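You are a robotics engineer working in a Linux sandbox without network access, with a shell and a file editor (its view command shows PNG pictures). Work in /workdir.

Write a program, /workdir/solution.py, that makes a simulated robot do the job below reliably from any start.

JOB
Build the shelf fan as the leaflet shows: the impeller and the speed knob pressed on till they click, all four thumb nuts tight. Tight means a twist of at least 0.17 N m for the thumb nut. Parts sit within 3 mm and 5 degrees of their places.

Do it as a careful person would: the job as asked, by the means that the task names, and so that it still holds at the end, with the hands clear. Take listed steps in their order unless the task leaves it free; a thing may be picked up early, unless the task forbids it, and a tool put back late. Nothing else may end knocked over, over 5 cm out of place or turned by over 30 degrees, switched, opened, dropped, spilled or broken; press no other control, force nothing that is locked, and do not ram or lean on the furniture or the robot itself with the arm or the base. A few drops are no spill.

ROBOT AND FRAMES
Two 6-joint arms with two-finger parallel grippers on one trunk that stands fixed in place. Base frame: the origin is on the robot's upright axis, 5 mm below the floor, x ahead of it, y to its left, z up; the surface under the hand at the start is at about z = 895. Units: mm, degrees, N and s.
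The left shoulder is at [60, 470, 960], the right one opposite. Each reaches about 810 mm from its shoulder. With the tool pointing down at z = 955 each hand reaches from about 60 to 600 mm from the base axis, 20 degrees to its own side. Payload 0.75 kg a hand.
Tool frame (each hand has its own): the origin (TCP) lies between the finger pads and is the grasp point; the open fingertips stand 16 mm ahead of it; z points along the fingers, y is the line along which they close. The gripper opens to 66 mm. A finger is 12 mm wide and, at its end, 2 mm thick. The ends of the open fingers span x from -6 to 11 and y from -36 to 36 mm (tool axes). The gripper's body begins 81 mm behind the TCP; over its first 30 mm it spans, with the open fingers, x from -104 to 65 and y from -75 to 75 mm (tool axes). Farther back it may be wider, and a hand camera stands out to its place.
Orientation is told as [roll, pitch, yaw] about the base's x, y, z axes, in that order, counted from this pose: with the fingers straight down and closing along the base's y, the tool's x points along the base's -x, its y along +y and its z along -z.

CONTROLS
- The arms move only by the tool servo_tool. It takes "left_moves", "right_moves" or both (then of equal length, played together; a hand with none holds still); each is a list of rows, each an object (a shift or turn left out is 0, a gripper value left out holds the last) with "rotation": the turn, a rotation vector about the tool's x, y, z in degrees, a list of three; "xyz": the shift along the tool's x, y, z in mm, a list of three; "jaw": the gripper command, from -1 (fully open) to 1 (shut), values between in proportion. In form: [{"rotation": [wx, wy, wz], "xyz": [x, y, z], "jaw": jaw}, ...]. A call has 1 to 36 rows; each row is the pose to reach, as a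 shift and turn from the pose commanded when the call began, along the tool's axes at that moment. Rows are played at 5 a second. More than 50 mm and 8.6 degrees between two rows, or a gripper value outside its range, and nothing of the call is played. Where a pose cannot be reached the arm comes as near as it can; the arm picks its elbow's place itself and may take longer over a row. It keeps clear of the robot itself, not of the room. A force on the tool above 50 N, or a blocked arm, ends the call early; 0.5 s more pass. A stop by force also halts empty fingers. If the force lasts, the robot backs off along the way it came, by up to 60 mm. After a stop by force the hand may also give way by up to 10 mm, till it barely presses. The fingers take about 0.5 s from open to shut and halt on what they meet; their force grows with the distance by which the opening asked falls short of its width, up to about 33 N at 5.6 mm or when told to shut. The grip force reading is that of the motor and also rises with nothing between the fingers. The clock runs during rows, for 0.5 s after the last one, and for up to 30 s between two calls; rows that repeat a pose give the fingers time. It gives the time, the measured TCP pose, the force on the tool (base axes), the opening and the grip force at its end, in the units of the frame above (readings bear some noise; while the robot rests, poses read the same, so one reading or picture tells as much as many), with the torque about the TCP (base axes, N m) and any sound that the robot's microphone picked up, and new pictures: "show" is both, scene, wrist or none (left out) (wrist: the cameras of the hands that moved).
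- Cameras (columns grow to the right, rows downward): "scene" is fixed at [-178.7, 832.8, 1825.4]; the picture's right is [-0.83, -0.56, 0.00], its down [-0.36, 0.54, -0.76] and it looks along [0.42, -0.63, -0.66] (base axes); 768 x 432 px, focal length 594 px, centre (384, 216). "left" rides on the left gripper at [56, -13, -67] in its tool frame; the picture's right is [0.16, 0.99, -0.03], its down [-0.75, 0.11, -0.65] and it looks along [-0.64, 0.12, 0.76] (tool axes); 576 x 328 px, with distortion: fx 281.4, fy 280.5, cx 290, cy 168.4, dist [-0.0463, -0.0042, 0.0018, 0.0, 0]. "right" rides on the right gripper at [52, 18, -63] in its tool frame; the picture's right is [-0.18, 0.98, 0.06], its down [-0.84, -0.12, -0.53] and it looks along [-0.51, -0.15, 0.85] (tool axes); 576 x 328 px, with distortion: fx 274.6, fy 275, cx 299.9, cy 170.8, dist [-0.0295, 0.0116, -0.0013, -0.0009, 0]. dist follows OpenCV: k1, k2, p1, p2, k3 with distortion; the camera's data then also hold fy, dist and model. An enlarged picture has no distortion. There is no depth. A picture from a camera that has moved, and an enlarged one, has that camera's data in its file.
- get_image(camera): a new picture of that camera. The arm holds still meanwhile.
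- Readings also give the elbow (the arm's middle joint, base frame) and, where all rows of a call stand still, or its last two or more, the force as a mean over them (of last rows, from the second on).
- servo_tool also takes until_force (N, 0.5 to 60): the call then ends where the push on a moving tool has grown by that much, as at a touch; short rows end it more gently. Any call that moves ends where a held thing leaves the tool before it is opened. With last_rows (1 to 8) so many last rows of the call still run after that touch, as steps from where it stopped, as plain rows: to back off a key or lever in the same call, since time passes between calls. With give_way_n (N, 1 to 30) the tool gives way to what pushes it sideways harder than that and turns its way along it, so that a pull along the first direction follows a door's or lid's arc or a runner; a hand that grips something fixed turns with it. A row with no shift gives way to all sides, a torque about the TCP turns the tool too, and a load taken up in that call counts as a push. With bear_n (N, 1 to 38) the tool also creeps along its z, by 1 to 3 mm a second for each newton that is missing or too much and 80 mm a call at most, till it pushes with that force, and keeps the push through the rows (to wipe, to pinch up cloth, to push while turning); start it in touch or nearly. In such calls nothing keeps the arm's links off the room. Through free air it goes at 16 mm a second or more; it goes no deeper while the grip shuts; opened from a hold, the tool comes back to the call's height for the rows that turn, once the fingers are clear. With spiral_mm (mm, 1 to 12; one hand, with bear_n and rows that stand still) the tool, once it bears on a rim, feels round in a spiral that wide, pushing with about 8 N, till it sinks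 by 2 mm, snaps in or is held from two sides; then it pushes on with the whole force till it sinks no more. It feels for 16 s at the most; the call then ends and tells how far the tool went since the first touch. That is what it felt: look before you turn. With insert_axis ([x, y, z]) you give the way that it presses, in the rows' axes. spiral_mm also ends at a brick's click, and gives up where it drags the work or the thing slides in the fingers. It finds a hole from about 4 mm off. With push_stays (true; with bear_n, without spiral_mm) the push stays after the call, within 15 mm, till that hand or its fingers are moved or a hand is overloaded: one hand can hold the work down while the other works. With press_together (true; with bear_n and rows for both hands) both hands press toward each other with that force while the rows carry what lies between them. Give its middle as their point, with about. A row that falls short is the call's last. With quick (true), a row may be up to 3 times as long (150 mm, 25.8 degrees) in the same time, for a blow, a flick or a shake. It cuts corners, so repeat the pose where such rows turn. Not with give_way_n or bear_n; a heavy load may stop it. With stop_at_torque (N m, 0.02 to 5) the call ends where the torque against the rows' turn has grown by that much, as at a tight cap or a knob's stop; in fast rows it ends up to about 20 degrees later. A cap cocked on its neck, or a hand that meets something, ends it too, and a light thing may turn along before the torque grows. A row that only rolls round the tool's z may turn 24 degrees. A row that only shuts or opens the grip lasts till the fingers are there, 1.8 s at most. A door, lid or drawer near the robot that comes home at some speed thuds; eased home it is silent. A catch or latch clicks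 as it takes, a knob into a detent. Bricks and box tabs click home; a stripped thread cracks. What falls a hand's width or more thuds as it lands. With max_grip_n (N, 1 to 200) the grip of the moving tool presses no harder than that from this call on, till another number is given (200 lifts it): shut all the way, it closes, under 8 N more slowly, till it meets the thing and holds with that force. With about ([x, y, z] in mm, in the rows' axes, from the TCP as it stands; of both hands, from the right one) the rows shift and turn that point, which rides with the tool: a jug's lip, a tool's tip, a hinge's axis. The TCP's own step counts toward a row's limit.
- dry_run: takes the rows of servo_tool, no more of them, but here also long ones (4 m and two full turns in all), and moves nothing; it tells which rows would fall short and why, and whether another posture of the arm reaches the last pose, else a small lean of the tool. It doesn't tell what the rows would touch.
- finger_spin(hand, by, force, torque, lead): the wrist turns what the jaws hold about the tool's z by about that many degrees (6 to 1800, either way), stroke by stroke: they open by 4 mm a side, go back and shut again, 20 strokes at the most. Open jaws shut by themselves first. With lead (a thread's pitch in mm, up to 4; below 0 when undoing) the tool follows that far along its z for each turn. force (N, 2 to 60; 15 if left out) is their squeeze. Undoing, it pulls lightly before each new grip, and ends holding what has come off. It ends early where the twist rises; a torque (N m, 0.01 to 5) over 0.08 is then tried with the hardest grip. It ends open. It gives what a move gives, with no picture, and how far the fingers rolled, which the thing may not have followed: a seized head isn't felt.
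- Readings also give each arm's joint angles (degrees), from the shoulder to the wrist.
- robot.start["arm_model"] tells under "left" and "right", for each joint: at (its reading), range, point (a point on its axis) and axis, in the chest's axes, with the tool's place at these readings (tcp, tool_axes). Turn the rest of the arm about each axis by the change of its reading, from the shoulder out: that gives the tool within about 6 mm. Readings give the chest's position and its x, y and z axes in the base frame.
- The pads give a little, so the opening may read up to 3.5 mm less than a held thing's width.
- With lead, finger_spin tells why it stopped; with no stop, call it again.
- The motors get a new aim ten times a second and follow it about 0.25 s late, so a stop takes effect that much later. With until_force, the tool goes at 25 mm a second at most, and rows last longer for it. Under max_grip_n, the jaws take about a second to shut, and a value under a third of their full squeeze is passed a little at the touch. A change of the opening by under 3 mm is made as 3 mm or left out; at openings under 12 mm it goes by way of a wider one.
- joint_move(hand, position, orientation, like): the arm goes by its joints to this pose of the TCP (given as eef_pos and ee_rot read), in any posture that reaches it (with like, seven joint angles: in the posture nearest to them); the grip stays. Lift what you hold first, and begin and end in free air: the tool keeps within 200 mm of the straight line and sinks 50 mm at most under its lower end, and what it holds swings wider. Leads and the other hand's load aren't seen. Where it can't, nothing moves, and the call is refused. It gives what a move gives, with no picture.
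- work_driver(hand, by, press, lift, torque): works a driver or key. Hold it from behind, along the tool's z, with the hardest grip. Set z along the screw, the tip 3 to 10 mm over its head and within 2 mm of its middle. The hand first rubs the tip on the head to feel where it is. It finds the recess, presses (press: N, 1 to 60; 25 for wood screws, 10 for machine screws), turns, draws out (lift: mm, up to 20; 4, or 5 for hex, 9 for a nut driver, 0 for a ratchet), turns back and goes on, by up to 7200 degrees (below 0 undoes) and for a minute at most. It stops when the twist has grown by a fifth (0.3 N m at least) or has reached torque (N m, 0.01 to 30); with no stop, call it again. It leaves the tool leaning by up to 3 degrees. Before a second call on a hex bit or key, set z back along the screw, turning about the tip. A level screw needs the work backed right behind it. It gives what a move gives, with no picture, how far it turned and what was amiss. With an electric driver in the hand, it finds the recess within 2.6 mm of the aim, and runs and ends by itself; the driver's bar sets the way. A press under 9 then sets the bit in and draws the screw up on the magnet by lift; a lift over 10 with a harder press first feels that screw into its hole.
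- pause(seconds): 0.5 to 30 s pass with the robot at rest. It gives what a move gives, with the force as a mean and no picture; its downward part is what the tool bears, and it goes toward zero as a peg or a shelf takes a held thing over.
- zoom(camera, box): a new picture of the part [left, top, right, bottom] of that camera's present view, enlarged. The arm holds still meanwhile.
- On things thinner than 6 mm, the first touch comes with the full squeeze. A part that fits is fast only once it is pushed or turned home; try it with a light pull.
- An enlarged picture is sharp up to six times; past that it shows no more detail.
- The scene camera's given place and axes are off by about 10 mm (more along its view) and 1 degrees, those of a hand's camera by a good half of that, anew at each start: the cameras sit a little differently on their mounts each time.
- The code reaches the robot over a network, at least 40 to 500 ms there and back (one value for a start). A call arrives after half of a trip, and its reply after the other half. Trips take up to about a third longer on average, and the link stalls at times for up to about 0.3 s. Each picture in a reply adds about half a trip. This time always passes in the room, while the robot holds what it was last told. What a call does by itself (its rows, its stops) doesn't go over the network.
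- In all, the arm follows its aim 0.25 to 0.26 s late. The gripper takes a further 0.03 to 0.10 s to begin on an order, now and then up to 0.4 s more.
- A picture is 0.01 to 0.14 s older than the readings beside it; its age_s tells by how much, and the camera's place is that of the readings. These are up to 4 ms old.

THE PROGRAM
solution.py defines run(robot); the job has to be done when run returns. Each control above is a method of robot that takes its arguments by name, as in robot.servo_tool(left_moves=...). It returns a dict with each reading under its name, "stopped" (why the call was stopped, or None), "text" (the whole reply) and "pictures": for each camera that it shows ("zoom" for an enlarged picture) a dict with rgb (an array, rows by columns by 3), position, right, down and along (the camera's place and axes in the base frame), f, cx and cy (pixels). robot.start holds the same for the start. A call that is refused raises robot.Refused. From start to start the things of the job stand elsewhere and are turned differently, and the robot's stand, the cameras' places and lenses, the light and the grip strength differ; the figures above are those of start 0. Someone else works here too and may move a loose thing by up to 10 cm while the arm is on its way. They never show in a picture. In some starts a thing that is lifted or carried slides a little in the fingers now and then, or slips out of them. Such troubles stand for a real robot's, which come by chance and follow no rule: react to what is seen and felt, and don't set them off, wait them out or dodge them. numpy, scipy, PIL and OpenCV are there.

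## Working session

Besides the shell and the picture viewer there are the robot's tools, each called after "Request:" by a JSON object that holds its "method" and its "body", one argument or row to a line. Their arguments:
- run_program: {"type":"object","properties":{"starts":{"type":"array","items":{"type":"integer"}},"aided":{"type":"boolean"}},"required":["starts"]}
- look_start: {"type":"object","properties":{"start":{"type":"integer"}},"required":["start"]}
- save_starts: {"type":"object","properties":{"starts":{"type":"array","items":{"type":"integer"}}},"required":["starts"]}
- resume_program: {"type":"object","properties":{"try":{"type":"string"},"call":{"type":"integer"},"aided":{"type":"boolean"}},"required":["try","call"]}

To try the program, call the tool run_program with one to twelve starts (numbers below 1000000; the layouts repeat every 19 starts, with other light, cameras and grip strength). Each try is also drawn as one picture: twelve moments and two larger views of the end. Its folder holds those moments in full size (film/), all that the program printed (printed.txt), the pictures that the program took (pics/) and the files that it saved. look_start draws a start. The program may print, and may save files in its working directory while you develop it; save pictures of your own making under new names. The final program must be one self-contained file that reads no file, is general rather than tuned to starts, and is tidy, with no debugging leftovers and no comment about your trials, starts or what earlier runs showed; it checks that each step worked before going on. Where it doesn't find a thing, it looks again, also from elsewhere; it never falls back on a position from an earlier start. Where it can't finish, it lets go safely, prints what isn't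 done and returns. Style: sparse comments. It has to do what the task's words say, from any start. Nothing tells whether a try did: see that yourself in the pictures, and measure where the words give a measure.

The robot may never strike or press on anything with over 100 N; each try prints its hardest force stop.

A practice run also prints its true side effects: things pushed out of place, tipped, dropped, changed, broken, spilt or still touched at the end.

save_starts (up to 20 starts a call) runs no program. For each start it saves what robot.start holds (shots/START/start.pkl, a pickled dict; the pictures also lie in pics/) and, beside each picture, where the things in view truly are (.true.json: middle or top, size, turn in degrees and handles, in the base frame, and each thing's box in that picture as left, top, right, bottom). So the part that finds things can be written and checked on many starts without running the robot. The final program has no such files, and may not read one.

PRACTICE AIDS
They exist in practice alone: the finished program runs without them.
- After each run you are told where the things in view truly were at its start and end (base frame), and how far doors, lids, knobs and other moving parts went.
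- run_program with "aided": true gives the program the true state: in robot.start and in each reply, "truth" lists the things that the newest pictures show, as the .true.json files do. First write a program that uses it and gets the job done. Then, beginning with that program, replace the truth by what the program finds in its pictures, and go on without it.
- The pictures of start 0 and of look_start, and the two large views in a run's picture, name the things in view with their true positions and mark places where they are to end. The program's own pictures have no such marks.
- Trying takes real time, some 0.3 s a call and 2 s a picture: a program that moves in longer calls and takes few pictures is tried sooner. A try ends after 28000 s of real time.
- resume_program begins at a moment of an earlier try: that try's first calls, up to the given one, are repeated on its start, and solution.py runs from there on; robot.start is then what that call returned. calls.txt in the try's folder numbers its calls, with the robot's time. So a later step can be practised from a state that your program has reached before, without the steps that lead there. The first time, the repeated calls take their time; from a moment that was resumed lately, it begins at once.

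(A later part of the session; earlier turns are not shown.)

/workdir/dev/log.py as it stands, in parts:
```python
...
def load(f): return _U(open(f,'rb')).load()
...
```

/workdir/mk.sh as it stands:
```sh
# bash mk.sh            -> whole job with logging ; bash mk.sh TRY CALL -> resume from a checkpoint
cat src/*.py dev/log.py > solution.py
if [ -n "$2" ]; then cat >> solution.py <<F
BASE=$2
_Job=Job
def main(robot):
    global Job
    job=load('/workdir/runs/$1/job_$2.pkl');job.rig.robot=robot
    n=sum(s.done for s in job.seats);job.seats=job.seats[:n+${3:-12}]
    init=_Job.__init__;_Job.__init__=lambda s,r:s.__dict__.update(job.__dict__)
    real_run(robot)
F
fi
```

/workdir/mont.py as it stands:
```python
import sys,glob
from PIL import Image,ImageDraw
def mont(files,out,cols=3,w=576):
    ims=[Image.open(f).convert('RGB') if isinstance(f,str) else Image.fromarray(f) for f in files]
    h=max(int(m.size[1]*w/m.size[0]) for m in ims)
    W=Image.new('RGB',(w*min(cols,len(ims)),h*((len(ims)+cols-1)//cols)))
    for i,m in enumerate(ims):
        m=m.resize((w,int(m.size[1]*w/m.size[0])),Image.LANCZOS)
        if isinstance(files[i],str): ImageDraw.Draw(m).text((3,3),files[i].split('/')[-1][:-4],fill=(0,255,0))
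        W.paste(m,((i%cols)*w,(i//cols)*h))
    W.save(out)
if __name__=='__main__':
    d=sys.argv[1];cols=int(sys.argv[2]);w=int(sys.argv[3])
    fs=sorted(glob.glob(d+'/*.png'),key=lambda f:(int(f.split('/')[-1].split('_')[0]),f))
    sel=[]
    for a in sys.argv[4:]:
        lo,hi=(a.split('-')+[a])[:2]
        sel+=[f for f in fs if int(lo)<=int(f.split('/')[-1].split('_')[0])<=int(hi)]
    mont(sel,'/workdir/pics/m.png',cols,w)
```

```bash
cd /workdir && ls -d runs/* | awk -F_ '{print $1}' | uniq -c | tail -22; for d in runs/021_* runs/020_*; do echo $d $(grep END $d/notes.txt); ls -l --time-style=full-iso $d | awk '{print $7}' | sort | sed -n '2p;$p' | tr '\n' ' '; echo; done; cat runs/021_start42/printed.txt | tail -20
```

```text
      1 runs/002
      1 runs/003
      1 runs/004
      1 runs/005
      1 runs/006
      1 runs/007
      1 runs/008
      2 runs/009
      6 runs/010
     10 runs/011
      3 runs/012
      1 runs/013
      2 runs/014
      1 runs/015
      1 runs/016
      1 runs/017
      1 runs/018
      1 runs/019
      4 runs/021
runs/021_start42 999 1591 END
00:00:00.000000000 05:56:53.224649620 
runs/021_start43 119 226 END
00:00:00.000000000 05:21:33.716572154 
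runs/021_start52 4294 6808 END
00:00:00.000000000 08:48:00.829024893 
runs/021_start56 1405 2355 END
00:00:00.000000000 06:09:59.608678362 
runs/020_*

Trying again: the spacer sits badly in the fingers.
The fan is built.grep: runs/020_*/notes.txt: No such file or directory
ls: cannot access 'runs/020_*': No such file or directory
```

```bash
cd /workdir && for d in runs/011_* runs/010_*; do echo -n "$d "; ls -l --time-style=full-iso $d/calls.txt $d/printed.txt | awk '{print $7}' | tr '\n' ' '; tail -1 $d/calls.txt | cut -c1-60; done
```

```text
runs/011_start19 00:00:00.000000000 02:37:28.247117317 36 43.2 s get_image
runs/011_start20 00:00:00.000000000 02:36:44.080685889 36 29.9 s get_image
runs/011_start21 00:00:00.000000000 02:37:30.387399389 36 32.7 s get_image
runs/011_start22 00:00:00.000000000 02:36:44.472210710 36 29.6 s get_image
runs/011_start23 00:00:00.000000000 02:37:29.880465469 36 38.5 s get_image
runs/011_start24 00:00:00.000000000 02:36:39.807212854 36 30.7 s get_image
runs/011_start25 00:00:00.000000000 02:38:01.977213686 36 30.5 s get_image
runs/011_start26 00:00:00.000000000 02:37:25.910332666 36 32.6 s get_image
runs/011_start27 00:00:00.000000000 02:36:44.205218932 36 38.2 s get_image
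runs/011_start28 00:00:00.000000000 02:38:06.918824472 36 38.3 s get_image
runs/010_start0 00:00:00.000000000 01:47:03.244101749 126 138.1 s servo_tool
runs/010_start14 00:00:00.000000000 01:47:12.245121724 80 78.5 s zoom
runs/010_start15 00:00:00.000000000 01:48:01.669477298 124 141.6 s zoom
runs/010_start18 00:00:00.000000000 01:46:32.548100627 126 135.2 s servo_tool
runs/010_start5 00:00:00.000000000 01:46:29.712100523 126 126.5 s servo_tool
runs/010_start7 00:00:00.000000000 01:47:02.736101730 126 132.1 s servo_tool
```

```bash
cd /workdir && bash mk.sh && python -c "import solution" && python -m pyflakes solution.py 2>/dev/null | head
```

```text
(no output)
```

Request:
{"method": "run_program", "body": {
  "starts": [62,71,75,66],
  "aided": true
}}

```text
start 62: the program ran to its end; ended at 1495 s after 799 calls; force stops 0; side effects: fn nut1 was turned back after it was tightened; picture: runs/022_start62/film.png
truly, at the start (base frame, mm): fan frame middle [603.0, 165.0, 917.0], turned 75.0 degrees; finger guard middle [526.0, -245.0, 907.0], turned 89.0 degrees; spacer middle [590.0, 261.0, 904.0], turned 19.0 degrees; spacer middle [530.0, 359.0, 897.0], turned -14.0 degrees; spacer middle [404.0, 277.0, 899.0], turned -92.0 degrees; spacer middle [618.0, 316.0, 904.0], turned -100.0 degrees; fan impeller middle [475.0, 184.0, 913.0], turned 123.0 degrees; thumb nut middle [408.0, -207.0, 906.0], turned -71.0 degrees; thumb nut middle [382.0, -129.0, 906.0], turned 126.0 degrees; thumb nut middle [385.0, -239.0, 906.0], turned 169.0 degrees; thumb nut middle [569.0, -390.0, 906.0], turned 93.0 degrees; speed knob middle [481.0, -350.0, 907.0], turned 173.0 degrees; shelf fan kit board middle [522.0, -26.0, 897.0], turned -96.0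 degrees; wall plate middle [556.0, -30.0, 931.0], turned -96.0 degrees
truly, at the end (base frame, mm): fan frame middle [575.0, -18.0, 936.0], turned 80.0 degrees; finger guard middle [575.0, -18.0, 963.0], turned 170.0 degrees; spacer middle [633.0, 23.0, 912.0], turned 26.0 degrees; spacer middle [533.0, 40.0, 912.0], turned -125.0 degrees; fan impeller middle [574.0, -18.0, 938.0], turned 82.0 degrees; thumb nut middle [430.0, -344.0, 906.0], turned -19.0 degrees; thumb nut middle [632.0, 23.0, 968.0], turned 78.0 degrees; thumb nut middle [616.0, 87.0, 906.0], turned 31.0 degrees; thumb nut middle [586.0, -398.0, 906.0], turned 94.0 degrees; speed knob middle [497.0, -360.0, 907.0], turned 173.0 degrees
truly, parts that move: misting bottle trigger turns from 0 (shut) to 20 (open) degrees: -0 at the start, -0 to -0 on the way, -0 at the end
Trying again: the thumb nut sits badly in the fingers.
Trying again: the thumb nut is not where it was.
Trying again: the thumb nut is not where it was.
Trying again: the thumb nut is not where it was.
Trying again: no hand gets at the thumb nut.
Trying again: the thumb nut is not on its seat.
Trying again: no hand gets at the thumb nut.
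Trying again: no hand gets at the thumb nut.
Trying again: no hand gets at the thumb nut.
Stopped: the thumb nut could not be fitted.
Not fitted: thumb nut, thumb nut, thumb nut, thumb nut, speed knob.

start 71: the program ran to its end; ended at 2069 s after 1355 calls; force stops 0; side effects: none; picture: runs/022_start71/film.png
truly, at the start (base frame, mm): fan frame middle [620.0, 239.0, 923.0], turned 42.0 degrees; finger guard middle [596.0, -166.0, 914.0], turned 59.0 degrees; spacer middle [416.0, 289.0, 911.0], turned -17.0 degrees; spacer middle [404.0, 401.0, 904.0], turned -42.0 degrees; spacer middle [578.0, 346.0, 911.0], turned -88.0 degrees; spacer middle [461.0, 440.0, 904.0], turned -122.0 degrees; fan impeller middle [472.0, 205.0, 920.0], turned -81.0 degrees; thumb nut middle [431.0, -154.0, 913.0], turned 20.0 degrees; thumb nut middle [498.0, -151.0, 913.0], turned -49.0 degrees; thumb nut middle [443.0, -238.0, 913.0], turned -36.0 degrees; thumb nut middle [566.0, -294.0, 913.0], turned -142.0 degrees; speed knob middle [642.0, -291.0, 914.0], turned 120.0 degrees; shelf fan kit board middle [537.0, 25.0, 904.0], turned -86.0 degrees; wall plate middle [570.0, 27.0, 937.0], turned -86.0 degrees
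truly, at the end (base frame, mm): fan frame middle [568.0, 60.0, 937.0], turned 4.0 degrees; finger guard middle [568.0, 60.0, 963.0], turned 94.0 degrees; spacer middle [613.0, 113.0, 914.0], turned 151.0 degrees; fan impeller middle [568.0, 60.0, 939.0], turned -92.0 degrees; thumb nut middle [429.0, -153.0, 913.0], turned 16.0 degrees; thumb nut middle [613.0, 112.0, 966.0], turned 92.0 degrees; thumb nut middle [620.0, 14.0, 966.0], turned 83.0 degrees; thumb nut middle [522.0, 7.0, 966.0], turned -31.0 degrees; speed knob middle [642.0, -292.0, 914.0], turned 120.0 degrees; misting bottle middle [648.0, 597.0, 1013.0], turned 174.0 degrees
Trying again: the thumb nut is not in the fingers.
Trying again: the thumb nut is not where it was.
Trying again: the thumb nut is not where it was.
Trying again: no hand gets at the thumb nut.
Trying again: no hand gets at the thumb nut.
Trying again: no hand gets at the thumb nut.
Trying again: no hand gets at the thumb nut.
Trying again: no hand gets at the thumb nut.
Trying again: no hand gets at the thumb nut.
Trying again: no hand gets at the thumb nut.
Trying again: no hand gets at the thumb nut.
Trying again: no hand gets at the thumb nut.
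Trying again: no hand gets at the thumb nut.
Stopped: the thumb nut could not be fitted.
Not fitted: thumb nut, speed knob.

start 75: the program ran to its end; ended at 671 s after 277 calls; force stops 0; side effects: none; picture: runs/022_start75/film.png
truly, at the start (base frame, mm): fan frame middle [594.0, 157.0, 921.0], turned 98.0 degrees; finger guard middle [555.0, -229.0, 911.0], turned 107.0 degrees; spacer middle [413.0, 290.0, 909.0], turned -162.0 degrees; spacer middle [473.0, 287.0, 909.0], turned -108.0 degrees; spacer middle [667.0, 187.0, 901.0], turned 79.0 degrees; spacer middle [665.0, 383.0, 901.0], turned 114.0 degrees; fan impeller middle [452.0, 153.0, 917.0], turned -26.0 degrees; thumb nut middle [372.0, -177.0, 910.0], turned 161.0 degrees; thumb nut middle [454.0, -155.0, 910.0], turned 17.0 degrees; thumb nut middle [456.0, -244.0, 910.0], turned -134.0 degrees; thumb nut middle [521.0, -376.0, 910.0], turned 134.0 degrees; speed knob middle [639.0, -307.0, 904.0], turned -155.0 degrees; shelf fan kit board middle [510.0, -27.0, 902.0], turned -94.0 degrees; wall plate middle [543.0, -29.0, 934.0], turned -94.0 degrees
truly, at the end (base frame, mm): fan frame middle [594.0, 157.0, 921.0], turned 98.0 degrees; finger guard middle [555.0, -229.0, 911.0], turned 107.0 degrees; spacer middle [701.0, -100.0, 901.0], turned 6.0 degrees; spacer middle [589.0, -49.0, 912.0], turned -173.0 degrees; spacer middle [667.0, 187.0, 901.0], turned 79.0 degrees; spacer middle [597.0, 49.0, 912.0], turned 69.0 degrees; fan impeller middle [452.0, 153.0, 917.0], turned -26.0 degrees; thumb nut middle [372.0, -177.0, 910.0], turned 161.0 degrees; thumb nut middle [454.0, -155.0, 910.0], turned 17.0 degrees; thumb nut middle [456.0, -244.0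, 910.0], turned -134.0 degrees; thumb nut middle [521.0, -376.0, 910.0], turned 134.0 degrees; speed knob middle [639.0, -307.0, 904.0], turned -155.0 degrees; seed cloth middle [541.0, 676.0, 904.0], its own corners [[406.0, 801.0, 893.0], [391.0, 593.0, 898.0], [680.0, 566.0, 897.0], [691.0, 745.0, 900.0]], 59% lying open
truly, parts that move: misting bottle trigger turns from 0 (shut) to 20 (open) degrees: -0 at the start, -0 to -0 on the way, -0 at the end
Trying again: the right arm was stopped on its way.
Trying again: no hand gets at the spacer.
Trying again: no hand gets at the spacer.
Trying again: no hand gets at the spacer.
Trying again: no hand gets at the spacer.
Trying again: no hand gets at the spacer.
Trying again: no hand gets at the spacer.
Trying again: no hand gets at the spacer.
Trying again: no hand gets at the spacer.
Trying again: no hand gets at the spacer.
Trying again: no hand gets at the spacer.
Trying again: no hand gets at the spacer.
Trying again: no hand gets at the spacer.
Stopped: the spacer could not be fitted.
Not fitted: spacer, spacer, frame, impeller, guard, thumb nut, thumb nut, thumb nut, thumb nut, speed knob.

start 66: the program ran to its end; ended at 1948 s after 1206 calls; force stops 0; side effects: none; picture: runs/022_start66/film.png
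truly, at the start (base frame, mm): fan frame middle [558.0, 106.0, 913.0], turned 90.0 degrees; finger guard middle [590.0, -266.0, 904.0], turned 83.0 degrees; spacer middle [592.0, 221.0, 901.0], turned 164.0 degrees; spacer middle [374.0, 322.0, 894.0], turned 128.0 degrees; spacer middle [569.0, 196.0, 901.0], turned 56.0 degrees; spacer middle [418.0, 295.0, 894.0], turned -132.0 degrees; fan impeller middle [423.0, 69.0, 910.0], turned 16.0 degrees; thumb nut middle [650.0, -394.0, 903.0], turned -5.0 degrees; thumb nut middle [388.0, -336.0, 896.0], turned -104.0 degrees; thumb nut middle [502.0, -330.0, 903.0], turned -167.0 degrees; thumb nut middle [579.0, -422.0, 903.0], turned 50.0 degrees; speed knob middle [432.0, -271.0, 904.0], turned 47.0 degrees; shelf fan kit board middle [508.0, -84.0, 894.0], turned -85.0 degrees; wall plate middle [540.0, -81.0, 927.0], turned -85.0 degrees
truly, at the end (base frame, mm): fan frame middle [541.0, -45.0, 927.0], turned 94.0 degrees; finger guard middle [541.0, -45.0, 953.0], turned 94.0 degrees; spacer middle [587.0, 8.0, 904.0], turned -178.0 degrees; spacer middle [594.0, -91.0, 904.0], turned 85.0 degrees; spacer middle [496.0, -98.0, 904.0], turned 19.0 degrees; spacer middle [489.0, 1.0, 904.0], turned -160.0 degrees; fan impeller middle [541.0, -45.0, 929.0], turned 9.0 degrees; thumb nut middle [594.0, -91.0, 956.0], turned -157.0 degrees; thumb nut middle [489.0, 0.0, 956.0], turned -22.0 degrees; thumb nut middle [496.0, -98.0, 956.0], turned 47.0 degrees; thumb nut middle [587.0, 7.0, 956.0], turned -171.0 degrees; speed knob middle [549.0, -146.0, 929.0], turned 52.0 degrees; seed cloth middle [429.0, 615.0, 896.0], its own corners [[277.0, 717.0, 886.0], [294.0, 510.0, 890.0], [584.0, 528.0, 889.0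], [568.0, 706.0, 892.0]], 59% lying open; misting bottle middle [610.0, 490.0, 1002.0], turned 175.0 degrees; wall plate middle [544.0, -78.0, 927.0], turned -86.0 degrees; shelf fan kit board middle [511.0, -81.0, 894.0], turned -86.0 degrees
truly, parts that move: misting bottle trigger turns from 0 (shut) to 20 (open) degrees: -0 at the start, -0 to -0 on the way, -0 at the end
Trying again: the right arm was stopped on its way.
The fan is built.
```

```bash
cd /workdir; grep -vE "settle|lower|  by |refit" runs/022_start75/notes.txt | cut -c1-200 | sed 's/  */ /g' | head -70
```

```text
 55 103 adjust 0.55 0.93 [array([0.24, 0.74, 0.83, 0.1 , 0.36, 0.34]), array([0.1 , 0.61, 0.63, 0.4 , 0.25, 0.1 ])] ['spacer']
 55 103 === seat 0 call 55
 59 117 inspect spacer q 0.77 ev 38.31 [665.86 379.14 897.72] tilt 0.13 wob 0.9
 59 117 PLAN spacer left lean 43.0 cost 44.65 Seat [597.57 46.04 906.63] 12.93
 70 137 at pick [ 1.36 -1.18 1.35 0.58 0.67 0.29] [-3. 0.9 -0.1]
 74 145 hold spacer q 0.73 ev 12.17 [596.92 45.65 971.56] tilt 1.25 wob 0.12
 74 145 moved in hand [ 0.8 -0.64 0.01 -0.15 0.12 0. ] 15.1 0.73 0.72
 87 168 group wall plate q 0.68 ev 77.28 [542.25 -31.28 904.11] tilt 0.2 wob 0.54
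 87 168 plate by [-0.4 0.31 0.03 0.23] [ 0.03 -0.05 0. -0.05] 0.66 60.74
 88 168 seated? True [-0.07 -0.41 1.02] 0.12
 88 168 === seat 1 call 88
 92 178 inspect spacer q 0.77 ev 39.15 [413.09 286.84 904.45] tilt 0.22 wob 0.47
 92 178 PLAN spacer left lean 17.0 cost 55.56 Spot [403.69 -6.38 903.74] 0.0
 96 187 at pick [-0.23 -0.44 -1.1 -0.21 -0.18 -0.09] [ 1.1 -0.3 2. ]
 99 190 hold spacer q 0.76 ev 12.32 [415.5 285.57 935.34] tilt 0.16 wob 0.11
 99 190 moved in hand [ 0.75 -0.03 0.48 0.07 0.5 -0. ] 15.5 0.76 0.76
 110 218 inspect spacer q 0.77 ev 39.02 [403.4 -6.68 903.79] tilt 0.14 wob 0.13
 110 218 PLAN spacer right lean 37.0 cost 38.57 Seat [589.96 -51.25 906.46] 0.93
 115 229 at pick [-0.29 -0.24 -0.96 0.31 -0.13 -0.36] [0.5 1.1 0.9]
 >> 118 heard: thud
 >> 118 stopped in row 16 (right hand): the held thing left the tool; the commanded pose is now the measured one
 118 236 TROUBLE the right arm was stopped on its way
 124 243 group wall plate q 0.49 ev 42.17 [542.45 -31.12 904.17] tilt 0.2 wob 0.22
 124 243 plate by [ 0.17 0.2 0.05 -0.15] [0.01 0.01 0. 0.03] 0.6 26.41
 125 243 seated? False [ 0.03 -0.01 0.93] 0.2
 127 248 group wall plate q 0.57 ev 50.76 [542.74 -31.08 904.08] tilt 0.2 wob 0.14
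 127 248 plate by [ 0.29 0.03 -0.09 0.13] [-0.03 0.06 0. -0.09] 0.69 32.73
 128 248 seated? False [-0.02 0.06 0.93] 0.2
 130 254 group wall plate q 0.52 ev 41.87 [542.2 -31.76 904.36] tilt 0.2 wob 0.27
 130 254 plate by [-0.51 -0.74 0.28 -0.13] [ 0.06 -0.02 0.02 0.06] 0.57 27.15
 131 254 seated? False [ 0.04 -0.07 0.91] 0.2
 135 262 inspect spacer q 0.31 ev 6.63 [597.15 -59.13 904.56] tilt 85.2 wob 1.67
 140 278 inspect spacer q 0.77 ev 39.32 [474.02 283.7 904.55] tilt 0.16 wob 0.5
 140 278 PLAN spacer left lean 17.0 cost 58.11 Spot [403.71 -6.51 903.98] -0.0
 144 288 at pick [-0.08 0.03 -0.46 -0.08 0.1 -0.06] [ 0.7 -0.6 1.6]
 147 291 hold spacer q 0.76 ev 12.97 [476.05 283.05 933.97] tilt 0.33 wob 0.08
 147 291 moved in hand [0.37 0.52 0.28 0.17 0.36 0. ] 15.8 0.76 0.77
 149 296 hold spacer q 0.75 ev 12.74 [401.5 -8.18 914.78] tilt 1.36 wob 0.04
 149 296 moved in hand [ 0.07 -0.11 -0.29 0.07 0.11 0. ] 15.8 0.75 0.74
 159 319 inspect spacer q 0.77 ev 39.42 [403.24 -6.37 903.97] tilt 0.12 wob 0.23
 159 319 PLAN spacer right lean 43.0 cost 41.23 Seat [589.89 -51.83 906.74] 6.93
 164 332 at pick [-0.59 -0.07 -1.37 -0.01 0.53 -0.13] [-1.8 -1.6 2.3]
 168 338 hold spacer q 0.65 ev 3.44 [590.66 -53.29 977.94] tilt 0.4 wob 0.01
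 168 338 moved in hand [ 0.62 0.49 -0.26 -0.41 -0.33 -0. ] 15.5 0.62 0.65
 183 365 group wall plate q 0.66 ev 57.17 [541.79 -31.46 904. ] tilt 0.2 wob 0.36
 183 365 plate by [-0.47 0.31 -0.39 -0.31] [ 0.02 -0.12 0.02 0.11] 0.6 26.65
 184 365 seated? True [-0.05 -0.68 1.1 ] 0.22
 184 365 === seat 2 call 184
 188 375 inspect spacer q 0.57 ev 5.1 [599.64 -51.63 900.25] tilt 29.04 wob 0.12
 188 375 TROUBLE no hand gets at the spacer
 192 390 inspect spacer q 0.65 ev 5.99 [596.89 -50.81 899.54] tilt 60.47 wob 0.62
 196 400 inspect spacer q 0.63 ev 5.22 [598.07 -51.15 897.26] tilt 60.25 wob 0.03
 196 400 TROUBLE no hand gets at the spacer
 200 416 inspect spacer q 0.76 ev 8.64 [599.43 -51.43 895.24] tilt 60.98 wob 0.02
 204 426 inspect spacer q 0.61 ev 2.39 [599.19 -51.4 895.02] tilt 61.32 wob 0.02
 204 426 TROUBLE no hand gets at the spacer
 208 441 inspect spacer q 0.76 ev 8.45 [599.43 -51.47 895.19] tilt 60.27 wob 0.02
 212 452 inspect spacer q 0.74 ev 7.91 [599.61 -52.05 894.49] tilt 61.27 wob 0.04
 212 452 TROUBLE no hand gets at the spacer
 216 467 inspect spacer q 0.71 ev 8.26 [599.92 -52.22 894.6 ] tilt 60.2 wob 0.02
 220 477 inspect spacer q 0.73 ev 7.09 [599.83 -52.3 894.36] tilt 60.17 wob 0.01
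 220 477 TROUBLE no hand gets at the spacer
 224 493 inspect spacer q 0.75 ev 8.49 [599.93 -52.29 894.47] tilt 60.52 wob 0.01
 228 503 inspect spacer q 0.77 ev 8.74 [599.94 -52.27 894.47] tilt 60.03 wob 0.0
 228 503 TROUBLE no hand gets at the spacer
 232 519 inspect spacer q 0.74 ev 8.35 [599.85 -52.23 894.41] tilt 61.26 wob 0.01
 236 529 inspect spacer q 0.71 ev 6.52 [599.75 -52.2 894.34] tilt 60.67 wob 0.01
 236 529 TROUBLE no hand gets at the spacer
 240 545 inspect spacer q 0.69 ev 3.89 [599.6 -52.16 894.2 ] tilt 60.27 wob 0.01
 244 555 inspect spacer q 0.73 ev 8.27 [599.79 -52.18 894.37] tilt 60.55 wob 0.01
```

View /workdir/runs/022_start75/film.png

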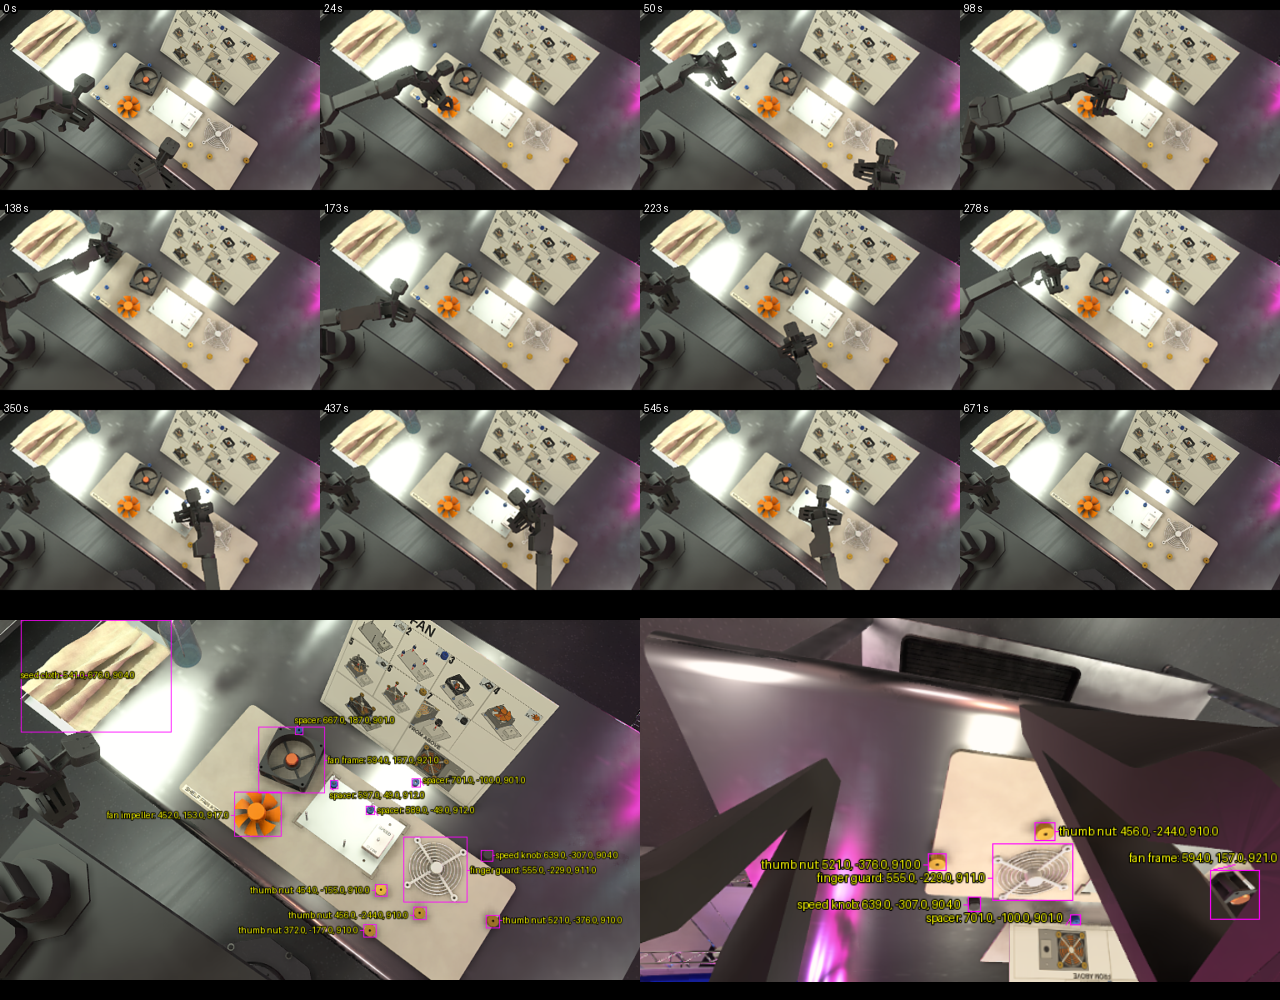

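```bash
cd /workdir && awk '/=== seat 7/{f=1} f' runs/022_start62/notes.txt | grep -vE "settle|lower|  by |refit|group|plate by" | cut -c1-200 | sed 's/  */ /g' | head -150
```

```text
 325 568 === seat 7 call 325
 329 578 inspect thumb nut q 0.66 ev 26.51 [ 380.3 -130.07 899.61] tilt 0.04 wob 0.6
 329 578 PLAN thumb nut left lean 46.0 cost 43.49 Seat [612.9 48.3 954.21] 4.8
 338 597 at pick [-0.22 0.76 -0.71 0.15 0.01 -0.17] [ 2.1 -2.8 -0.4]
 342 603 hold thumb nut q 0.38 ev 6.55 [609.46 50.57 978.46] tilt 4.22 wob 0.09
 342 603 moved in hand [-2.67 0.68 5.38 -0.61 3.23 0. ] 23.8 0.13 0.38
 352 620 WIGGLE 7.42 7.71
 355 629 WIGGLE 7.46 7.61
 357 631 BLOCKED 7.59
 359 632 hold thumb nut q 0.35 ev 5.89 [616.27 54.06 969.41] tilt 1.39 wob 0.16
 359 632 moved in hand [ 0.98 1.08 -0.75 0.47 1.51 -0. ] 23.8 0.35 0.36
 373 655 WIGGLE 6.84 6.84
 376 663 WIGGLE 6.72 6.69
 378 666 BLOCKED 6.7
 380 667 hold thumb nut q 0.29 ev 3.13 [610.93 47.35 970.06] tilt 2.57 wob 0.29
 380 667 moved in hand [-0.66 -1.94 -1.9 -0.43 2.42 0.01] 23.8 0.29 0.3
 380 667 TROUBLE the thumb nut sits badly in the fingers
 397 697 inspect thumb nut q 0.66 ev 26.62 [445.78 317.79 904.27] tilt 40.38 wob 0.52
 401 706 inspect thumb nut q 0.66 ev 26.61 [445.7 317.73 904.31] tilt 40.39 wob 0.52
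 401 706 PLAN thumb nut left lean 49.0 cost 46.42 Seat [612.9 48.3 954.21] 4.8
 408 720 at pick [-0.86 -0.13 -1.32 0.48 -0.38 0.09] [0.3 0.5 0.2]
 412 728 hold thumb nut q 0.65 ev 8.06 [610.18 49.16 970.43] tilt 0.18 wob 0.08
 412 728 moved in hand [ 0.5 -0.13 -0.13 -0.8 -0.95 -0. ] 22.4 0.65 0.64
 427 752 WIGGLE 4.21 -1.02
 432 757 seated? True [-0.32 -0.97 4.95] 0.19
 432 757 screw left 46 55.0
 439 768 at [-0.09 -0.2 1.33] rise 4.24 creep 0.01 [-0.12 -0.17 -0.71] 35.0
 441 770 stroke False True 0.2 turned 54.65 [-8.4 3.6 0.9] [ 0.05 -0.13 0.07] 22.4
 445 774 at [-0.26 -1.09 -1.46] rise 4.18 creep -0.13 [-0.2 -0.04 -0.77] -19.0
 447 777 stroke False True 0.2 turned 54.55 [-6.6 2.3 0.1] [ 0.07 -0.27 0.09] 22.9
 453 783 at [ 0.27 -0.15 -0.77] rise 3.85 creep -0.5 [-0.81 -0.24 -1.1 ] -73.0
 455 786 stroke False True 0.2 turned 54.56 [-7.8 3.5 0.2] [ 0.14 -0.04 0.04] 22.9
 459 790 at [ 0.37 -0.84 0.81] rise 3.99 creep -0.13 [-0.32 -0.21 -0.96] -124.0
 461 792 stroke False True 0.2 turned 54.31 [-6.8 2. 0.4] [ 0.16 -0.2 0.1 ] 22.7
 465 796 at [0.24 0.23 0.14] rise 3.71 creep -0.51 [-0.64 0. -1.23] -168.0
 467 799 stroke False True 0.2 turned 55.06 [-9.1 4.6 0.7] [ 0.09 -0.24 0.09] 22.7
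 472 804 at [-0.09 0.2 -0.77] rise 3.67 creep -0.89 [-1.29 -0.22 -1.28] 140.0
 474 806 stroke False True 0.2 turned 54.28 [-9.5 3.8 -0.3] [ 0.14 -0.25 0.04] 22.9
 478 810 at [-0.4 0.37 -0.38] rise 3.61 creep -0.35 [-0.56 -0.16 -1.34] 92.0
 480 813 stroke False True 0.2 turned 54.98 [-9. 4. -0.2] [ 0.11 -0.21 0.09] 22.4
 484 817 at [ 1.11 0.17 -0.35] rise 3.56 creep 0.44 [ 0.02 -0.7 -1.38] 45.0
 486 820 stroke False True 0.2 turned 54.71 [-7.8 3.2 -1.5] [ 0.12 -0.26 0.08] 22.9
 492 826 at [-0.55 -1.14 0.05] rise 3.43 creep -0.28 [-0.58 -0.31 -1.52] -7.0
 494 828 stroke False True 0.2 turned 53.99 [-6.9 4.2 -0.2] [ 0.12 -0.23 0.07] 22.7
 497 831 at [-1.04 0.64 0.92] rise 3.28 creep 0.29 [-0.07 -0.56 -1.67] -55.0
 499 834 stroke False True 0.2 turned 55.17 [-8.6 3.8 -0.3] [ 0.07 -0.15 0.09] 22.4
 502 836 at [0.21 0.82 0.41] rise 2.96 creep 0.14 [-0.31 -0.64 -1.98] -106.0
 504 840 stroke False True 0.2 turned 54.56 [-6.8 3.6 -0.5] [ 0.08 -0.28 0.08] 22.9
 510 846 at [ 0.44 -0.39 -1.58] rise 3.07 creep 0.23 [-0.03 -0.42 -1.88] -160.0
 512 848 stroke False True 0.2 turned 55.6 [-8.6 4.1 -1. ] [ 0.15 -0.29 0.05] 22.9
 519 856 at [ 0.21 -1.01 -0.51] rise 3.14 creep -0.28 [-0.51 -0.21 -1.81] 147.0
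 521 858 stroke False True 0.2 turned 54.2 [-6.3 1.3 -0.1] [ 0.05 -0.33 0.08] 22.4
 526 864 at [-1.14 -0.32 -0.16] rise 2.83 creep -0.58 [-0.74 -0.02 -2.12] 104.0
 528 867 stroke False True 0.2 turned 54.83 [-9.6 4.5 1.9] [ 0.07 -0.12 0.08] 22.9
 537 878 at [ 0.74 0.04 -0.72] rise 4.63 creep 0.57 [-0.68 -1.84 -0.32] 46.0
 >> 539 stopped in row 3 (left hand): the held thing left the tool; the commanded pose is now the measured one
 539 880 stroke False False 0.2 turned 26.9 [ 0.7 -1.6 0.5] [0.05 0.08 0. ] 0.0
 542 883 TROUBLE the thumb nut is not where it was
 555 907 inspect thumb nut q 0.25 ev 6.8 [605.11 41.54 962.11] tilt 102.01 wob 1.46
 559 918 search [611.73 47.76 899.75] []
 563 930 search [646.78 82.98 899.83] []
 568 945 search [635.22 -38.09 899.78] []
 573 960 search [522.52 94.85 899.57] []
 578 976 search [510.96 -26.22 899.52] []
 583 991 search [658.34 204.06 899.88] []
 587 1001 search [534.08 215.92 899.62] []
 592 1016 search [ 623.66 -159.16 899.73] []
 597 1031 search [398.26 106.71 899.31] []
 602 1045 search [ 499.4 -147.3 899.47] [array([ 425.8 , -220.05, 905.59])]
 606 1054 inspect thumb nut q 0.66 ev 20.82 [ 419.29 -218.74 899.39] tilt 0.08 wob 0.54
 610 1064 inspect thumb nut q 0.35 ev 12.39 [ 391.16 -239.44 906.11] tilt 115.22 wob 0.11
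 610 1064 PLAN thumb nut right lean 95.0 cost 135.93 Spot [ 415.5 -297.27 899.27] 11.86
 612 1074 TROUBLE the thumb nut is not where it was
 619 1087 inspect thumb nut q 0.4 ev 16.07 [ 391.41 -238.15 905.76] tilt 114.92 wob 0.29
 623 1097 inspect thumb nut q 0.36 ev 13.34 [ 391.05 -238.99 906.24] tilt 115.26 wob 0.19
 623 1097 PLAN thumb nut right lean 105.0 cost 159.85 Spot [ 415.5 -297.27 899.27] 11.86
 625 1107 TROUBLE the thumb nut is not where it was
 632 1120 inspect thumb nut q 0.34 ev 11.88 [ 392.41 -238.66 903.58] tilt 115.62 wob 0.24
 636 1130 inspect thumb nut q 0.34 ev 12.08 [ 394.43 -239.29 899.18] tilt 115.74 wob 0.13
 640 1144 inspect thumb nut q 0.06 ev 1.89 [ 408.28 -209.77 899.33] tilt 0.12 wob 0.12
 644 1153 inspect thumb nut q 0.67 ev 20.95 [ 419.26 -218.68 899.38] tilt 0.06 wob 0.32
 644 1153 PLAN thumb nut right lean 0.0 cost 2.8 Spot [ 426.78 -345.04 899.28] 0.0
 648 1162 at pick [-0.2 -0.23 -0.73 0.07 0.29 -0.11] [-1.3 -0.3 0.5]
 651 1165 hold thumb nut q 0.56 ev 10.45 [ 417.33 -218.75 923.63] tilt 1.64 wob 0.44
 651 1165 moved in hand [-1.18 0.32 2.94 1. 0.83 -0. ] 22.9 0.56 0.58
 665 1191 inspect thumb nut q 0.34 ev 11.84 [ 393.61 -239.67 900.79] tilt 115.75 wob 0.28
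 669 1206 inspect thumb nut q 0.02 ev 0.69 [ 408.27 -210.67 899.12] tilt 0.13 wob 0.26
 669 1206 TROUBLE no hand gets at the thumb nut
 673 1215 inspect thumb nut q 0.02 ev 0.7 [ 407.66 -210.57 899.25] tilt 0.13 wob 0.1
 677 1224 search [ 408.27 -210.67 899.27] [array([ 396.72, -250.8 , 899.21])]
 681 1233 inspect thumb nut q 0.65 ev 25.62 [ 396.46 -250.73 899.5 ] tilt 0.03 wob 0.78
 685 1242 inspect thumb nut q 0.35 ev 11.66 [ 393.65 -238.76 900.51] tilt 115.65 wob 0.36
 689 1257 inspect thumb nut q 0.64 ev 25.51 [ 396.36 -250.75 899.44] tilt 0.03 wob 0.3
 689 1257 PLAN thumb nut right lean 0.0 cost 1.99 Spot [ 379.67 -340.54 899.18] 0.0
 696 1269 at pick [-0.46 0.57 -0.73 0.29 0.56 -0.01] [-4. -2.9 -0.5]
 699 1272 hold thumb nut q 0.5 ev 8.62 [ 394.52 -251.17 922.14] tilt 0.77 wob 0.06
 699 1272 moved in hand [-0.26 -0.38 -0.33 0.43 0.28 -0. ] 22.9 0.5 0.5
 711 1294 inspect thumb nut q 0.62 ev 24.98 [ 376.93 -341.1 899.42] tilt 0.03 wob 0.3
 711 1294 PLAN thumb nut right lean 12.0 cost 63.01 Spot [412.07 -1.22 899.32] 0.0
 715 1302 at pick [-0.56 0.18 -0.16 0.17 0.24 -0.16] [ 0.6 -0.4 1.4]
 718 1304 hold thumb nut q 0.66 ev 8.8 [ 375.63 -341.89 921.53] tilt 0.85 wob 0.1
 718 1304 moved in hand [ 0.69 -0.43 -0. -0.14 0.29 0. ] 22.7 0.66 0.66
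 729 1326 inspect thumb nut q 0.66 ev 26.61 [412.51 -0.18 899.46] tilt 0.08 wob 0.78
 729 1326 PLAN thumb nut left lean 46.0 cost 46.86 Seat [612.55 47.34 953.84] 4.8
 741 1348 at pick [ 0.01 0.4 -1.79 0.48 0.9 -0.42] [-4. 3.6 -0.1]
 745 1355 hold thumb nut q 0.71 ev 8.72 [614.19 49.82 979.21] tilt 0.81 wob 0.06
 745 1355 moved in hand [ 0.41 0.22 -0.42 0.15 0.21 0. ] 22.7 0.71 0.57
 759 1379 TROUBLE the thumb nut is not on its seat
 769 1401 inspect thumb nut q 0.23 ev 6.88 [607.63 40.32 967.92] tilt 98.03 wob 0.57
 773 1412 search [612.68 47.35 899.75] [array([613.84, 86.08, 913.88])]
 777 1423 inspect thumb nut q 0.53 ev 17.22 [613.6 86.18 913.98] tilt 179.35 wob 0.81
 782 1437 inspect thumb nut q 0.36 ev 13.62 [ 397.04 -238.17 893.49] tilt 115.27 wob 1.36
 782 1437 TROUBLE no hand gets at the thumb nut
 786 1451 inspect thumb nut q 0.35 ev 12.91 [ 398.83 -237.71 889.62] tilt 115.51 wob 1.27
 790 1461 inspect thumb nut q 0.31 ev 11.4 [ 398.79 -238.26 890.36] tilt 116.4 wob 0.89
 790 1461 TROUBLE no hand gets at the thumb nut
 794 1476 inspect thumb nut q 0.3 ev 11.29 [ 399.14 -236.28 890.02] tilt 116.24 wob 1.22
 798 1485 inspect thumb nut q 0.32 ev 11.14 [ 399.66 -236.41 888.53] tilt 115.76 wob 1.41
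 798 1485 TROUBLE no hand gets at the thumb nut
 799 1495 END
```

```bash
cd /workdir && awk '$1>=519 && $1<=560 || $1==">>" && $2>=519 && $2<=560' runs/022_start62/notes.txt | cut -c1-200 | sed 's/  */ /g'; ls runs/022_start62 | grep -E "d05[2-5]|d034|d035|d038"; python - <<'E'
import pickle,numpy as np
np.set_printoptions(precision=1,suppress=True,linewidth=200)
s,l=pickle.load(open('runs/022_start62/log.pkl','rb'))
for i in range(519,541):
    n,k,d=l[i];print(i+1,n,len(k.get('left_moves',[])),d['left_eef_pos'],d['left_joint angles'],d['left_ft_force'],d['left_grip_width'])
E
```

```text
 519 856 settle [-0. -0.98 -0.67] [-0.31 -0.89 0.26]
 519 856 at [ 0.21 -1.01 -0.51] rise 3.14 creep -0.28 [-0.51 -0.21 -1.81] 147.0
 521 858 stroke False True 0.2 turned 54.2 [-6.3 1.3 -0.1] [ 0.05 -0.33 0.08] 22.4
 524 861 refit thumb nut q 0.71 ev 14.56 [611.55 49.57 956.67] tilt 0.21 wob 0.07
 524 861 by [-0.22 0.19 -0.31 -0. -0. -0. ]
 524 861 settle [-0.49 0.4 2.82] [ 0.07 0.23 -0.3 ]
 525 862 settle [ 1.07 -0.17 4.5 ] [ 0.44 0.85 -0.3 ]
 526 864 settle [-1.13 -0.33 -0.15] [-0.05 0.08 0.11]
 526 864 at [-1.14 -0.32 -0.16] rise 2.83 creep -0.58 [-0.74 -0.02 -2.12] 104.0
 528 867 stroke False True 0.2 turned 54.83 [-9.6 4.5 1.9] [ 0.07 -0.12 0.08] 22.9
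 531 869 refit thumb nut q 0.4 ev 8.27 [611.61 47.75 958.47] tilt 0.26 wob 0.42
 531 869 by [ 0.06 -1.82 1.8 0. 0.06 0. ]
 531 869 settle [-3.07 3.95 -6.81] [-3.46 0.34 2.1 ]
 532 871 settle [-0.85 3.5 -6.88] [-1.63 -0.08 -0.07]
 533 873 settle [ 1.71 2.1 -6.6 ] [-0.59 -0.53 -0.96]
 534 874 settle [ 1.9 2.03 -6.86] [-0.2 -0.88 -0.93]
 535 875 settle [-0.02 2.02 -7.07] [-0.38 -2.07 -0.29]
 536 877 settle [ 0.98 0.7 -2.62] [-1.02 -1.41 -0.01]
 537 878 settle [ 0.36 0.24 -1.02] [-0.96 -1.65 0.08]
 537 878 at [ 0.74 0.04 -0.72] rise 4.63 creep 0.57 [-0.68 -1.84 -0.32] 46.0
 >> 539 stopped in row 3 (left hand): the held thing left the tool; the commanded pose is now the measured one
 539 880 stroke False False 0.2 turned 26.9 [ 0.7 -1.6 0.5] [0.05 0.08 0. ] 0.0
 542 883 refit thumb nut q 0.17 ev 3.51 [608.4 47.13 958.49] tilt 0.26 wob 0.33
 542 883 by [-3.21 -0.63 0.02 0.02 -0. -0. ]
 542 883 TROUBLE the thumb nut is not where it was
 547 890 group wall plate q 0.14 ev 32.44 [559.22 -45.01 900.14] tilt 0.12 wob 0.25
 549 894 group wall plate q 0.15 ev 35.22 [558.64 -41.99 900.34] tilt 0.12 wob 0.7
 551 900 group wall plate q 0.11 ev 23.78 [554.96 -27.72 899.15] tilt 0.12 wob 0.82
 555 907 inspect thumb nut q 0.25 ev 6.8 [605.11 41.54 962.11] tilt 102.01 wob 1.46
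 559 918 search [611.73 47.76 899.75] []
d0342_hold0.jpg
d0359_hold0.jpg
d0380_hold0.jpg
d0524_refit0.jpg
d0531_refit0.jpg
d0542_refit0.jpg
d0547_group0.jpg
d0549_group0.jpg
d0551_group0.jpg
d0555_inspect0.jpg
d0555_inspect1.jpg
520 servo_tool 1 [603.1, 41.4, 983.1] [45.1, 48.3, 0.0, 41.4, -31.4, 52.1, 37.4] [2.2, -3.9, 1.4] 22.7
521 servo_tool 5 [607.3, 51.0, 973.6] [31.3, 49.9, 0.0, 38.2, 26.3, 55.7, -48.7] [-6.3, 1.3, -0.1] 22.4
522 servo_tool 1 [610.1, 57.0, 970.7] [30.7, 50.5, 0.0, 37.3, 26.3, 56.8, -48.8] [-8.7, 5.7, -1.4] 33.4
523 servo_tool 5 [601.4, 42.4, 986.0] [45.2, 46.9, 0.0, 43.9, -32.8, 50.6, 39.2] [-5.9, 6.6, -1.2] 33.4Traceback (most recent call last):
  File "<stdin>", line 5, in <module>
KeyError: 'left_eef_pos'
```

```bash
cd /workdir && cat > calls.py <<'E'
import pickle,sys
r,side,a,b=sys.argv[1:5]
s,l=pickle.load(open(f'runs/{r}/log.pkl','rb'))
for i in range(int(a)-1,int(b)):
    n,k,d=l[i]
    if side+'_eef_pos' in d:print(i+1,len(k.get(side+'_moves',[])),d[side+'_eef_pos'],[x for j,x in enumerate(d[side+'_joint angles']) if j!=2],d[side+'_ft_force'],d[side+'_grip_width'])
    else:print(i+1,n)
E
python calls.py 022_start62 left 520 540; python -c "
from mont import mont
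d='runs/022_start62/'
mont([d+f for f in 'd0342_hold0.jpg d0359_hold0.jpg d0380_hold0.jpg d0524_refit0.jpg d0531_refit0.jpg d0542_refit0.jpg'.split()],'pics/m.png',3,480)"
```

```text
520 1 [603.1, 41.4, 983.1] [45.1, 48.3, 41.4, -31.4, 52.1, 37.4] [2.2, -3.9, 1.4] 22.7
521 5 [607.3, 51.0, 973.6] [31.3, 49.9, 38.2, 26.3, 55.7, -48.7] [-6.3, 1.3, -0.1] 22.4
522 1 [610.1, 57.0, 970.7] [30.7, 50.5, 37.3, 26.3, 56.8, -48.8] [-8.7, 5.7, -1.4] 33.4
523 5 [601.4, 42.4, 986.0] [45.2, 46.9, 43.9, -32.8, 50.6, 39.2] [-5.9, 6.6, -1.2] 33.4
524 zoom
525 3 [602.7, 41.8, 987.6] [45.2, 46.9, 43.9, -33.3, 50.1, 39.6] [-0.6, 1.3, 2.3] 33.4
526 4 [600.8, 41.7, 983.0] [45.2, 47.0, 44.2, -32.5, 50.3, 38.8] [-3.0, 3.0, 1.3] 33.4
527 1 [600.7, 41.9, 982.9] [45.3, 47.0, 44.0, -32.5, 50.5, 38.7] [-4.8, 4.5, -0.6] 22.9
528 5 [607.5, 52.0, 972.7] [31.0, 50.0, 38.2, 27.2, 55.9, -49.8] [-9.6, 4.5, 1.9] 22.9
529 1 [610.8, 56.4, 968.4] [30.6, 50.4, 38.2, 27.3, 55.9, -50.0] [-5.2, 2.3, -0.1] 33.9
530 5 [599.0, 43.6, 978.3] [45.5, 46.9, 45.1, -33.5, 50.6, 36.0] [-12.2, 13.0, 1.6] 33.0
531 zoom
532 5 [601.3, 43.3, 978.3] [45.5, 47.9, 43.3, -33.4, 51.5, 38.6] [-14.9, 15.5, 0.2] 32.8
533 5 [604.0, 42.2, 978.6] [45.3, 49.0, 41.0, -32.6, 52.6, 38.9] [-6.5, 7.1, -0.8] 32.8
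534 4 [604.3, 42.3, 978.3] [45.1, 49.0, 40.9, -31.9, 52.5, 38.6] [-10.2, 10.8, -2.5] 33.0
535 4 [602.9, 42.7, 978.1] [44.9, 49.1, 40.0, -30.0, 53.7, 36.7] [-7.0, 9.5, -5.2] 33.0
536 4 [603.7, 41.3, 982.6] [45.1, 49.5, 38.8, -30.6, 54.3, 36.1] [-6.8, 7.7, -5.3] 33.2
537 3 [603.2, 41.0, 984.2] [45.1, 49.6, 38.1, -30.1, 54.8, 35.6] [-12.3, 14.3, -9.6] 33.2
538 1 [599.8, 31.6, 985.0] [45.7, 49.6, 38.2, -29.7, 53.6, 37.2] [-6.1, 6.8, -2.8] 18.7
539 5 [602.6, 38.8, 1002.9] [37.9, 41.1, 51.5, 3.3, 38.3, -8.1] [0.7, -1.6, 0.5] 0.0
540 1 [603.7, 39.6, 1003.2] [37.9, 41.1, 51.5, 2.7, 38.1, -7.7] [1.0, 0.0, 0.8] 34.1
```

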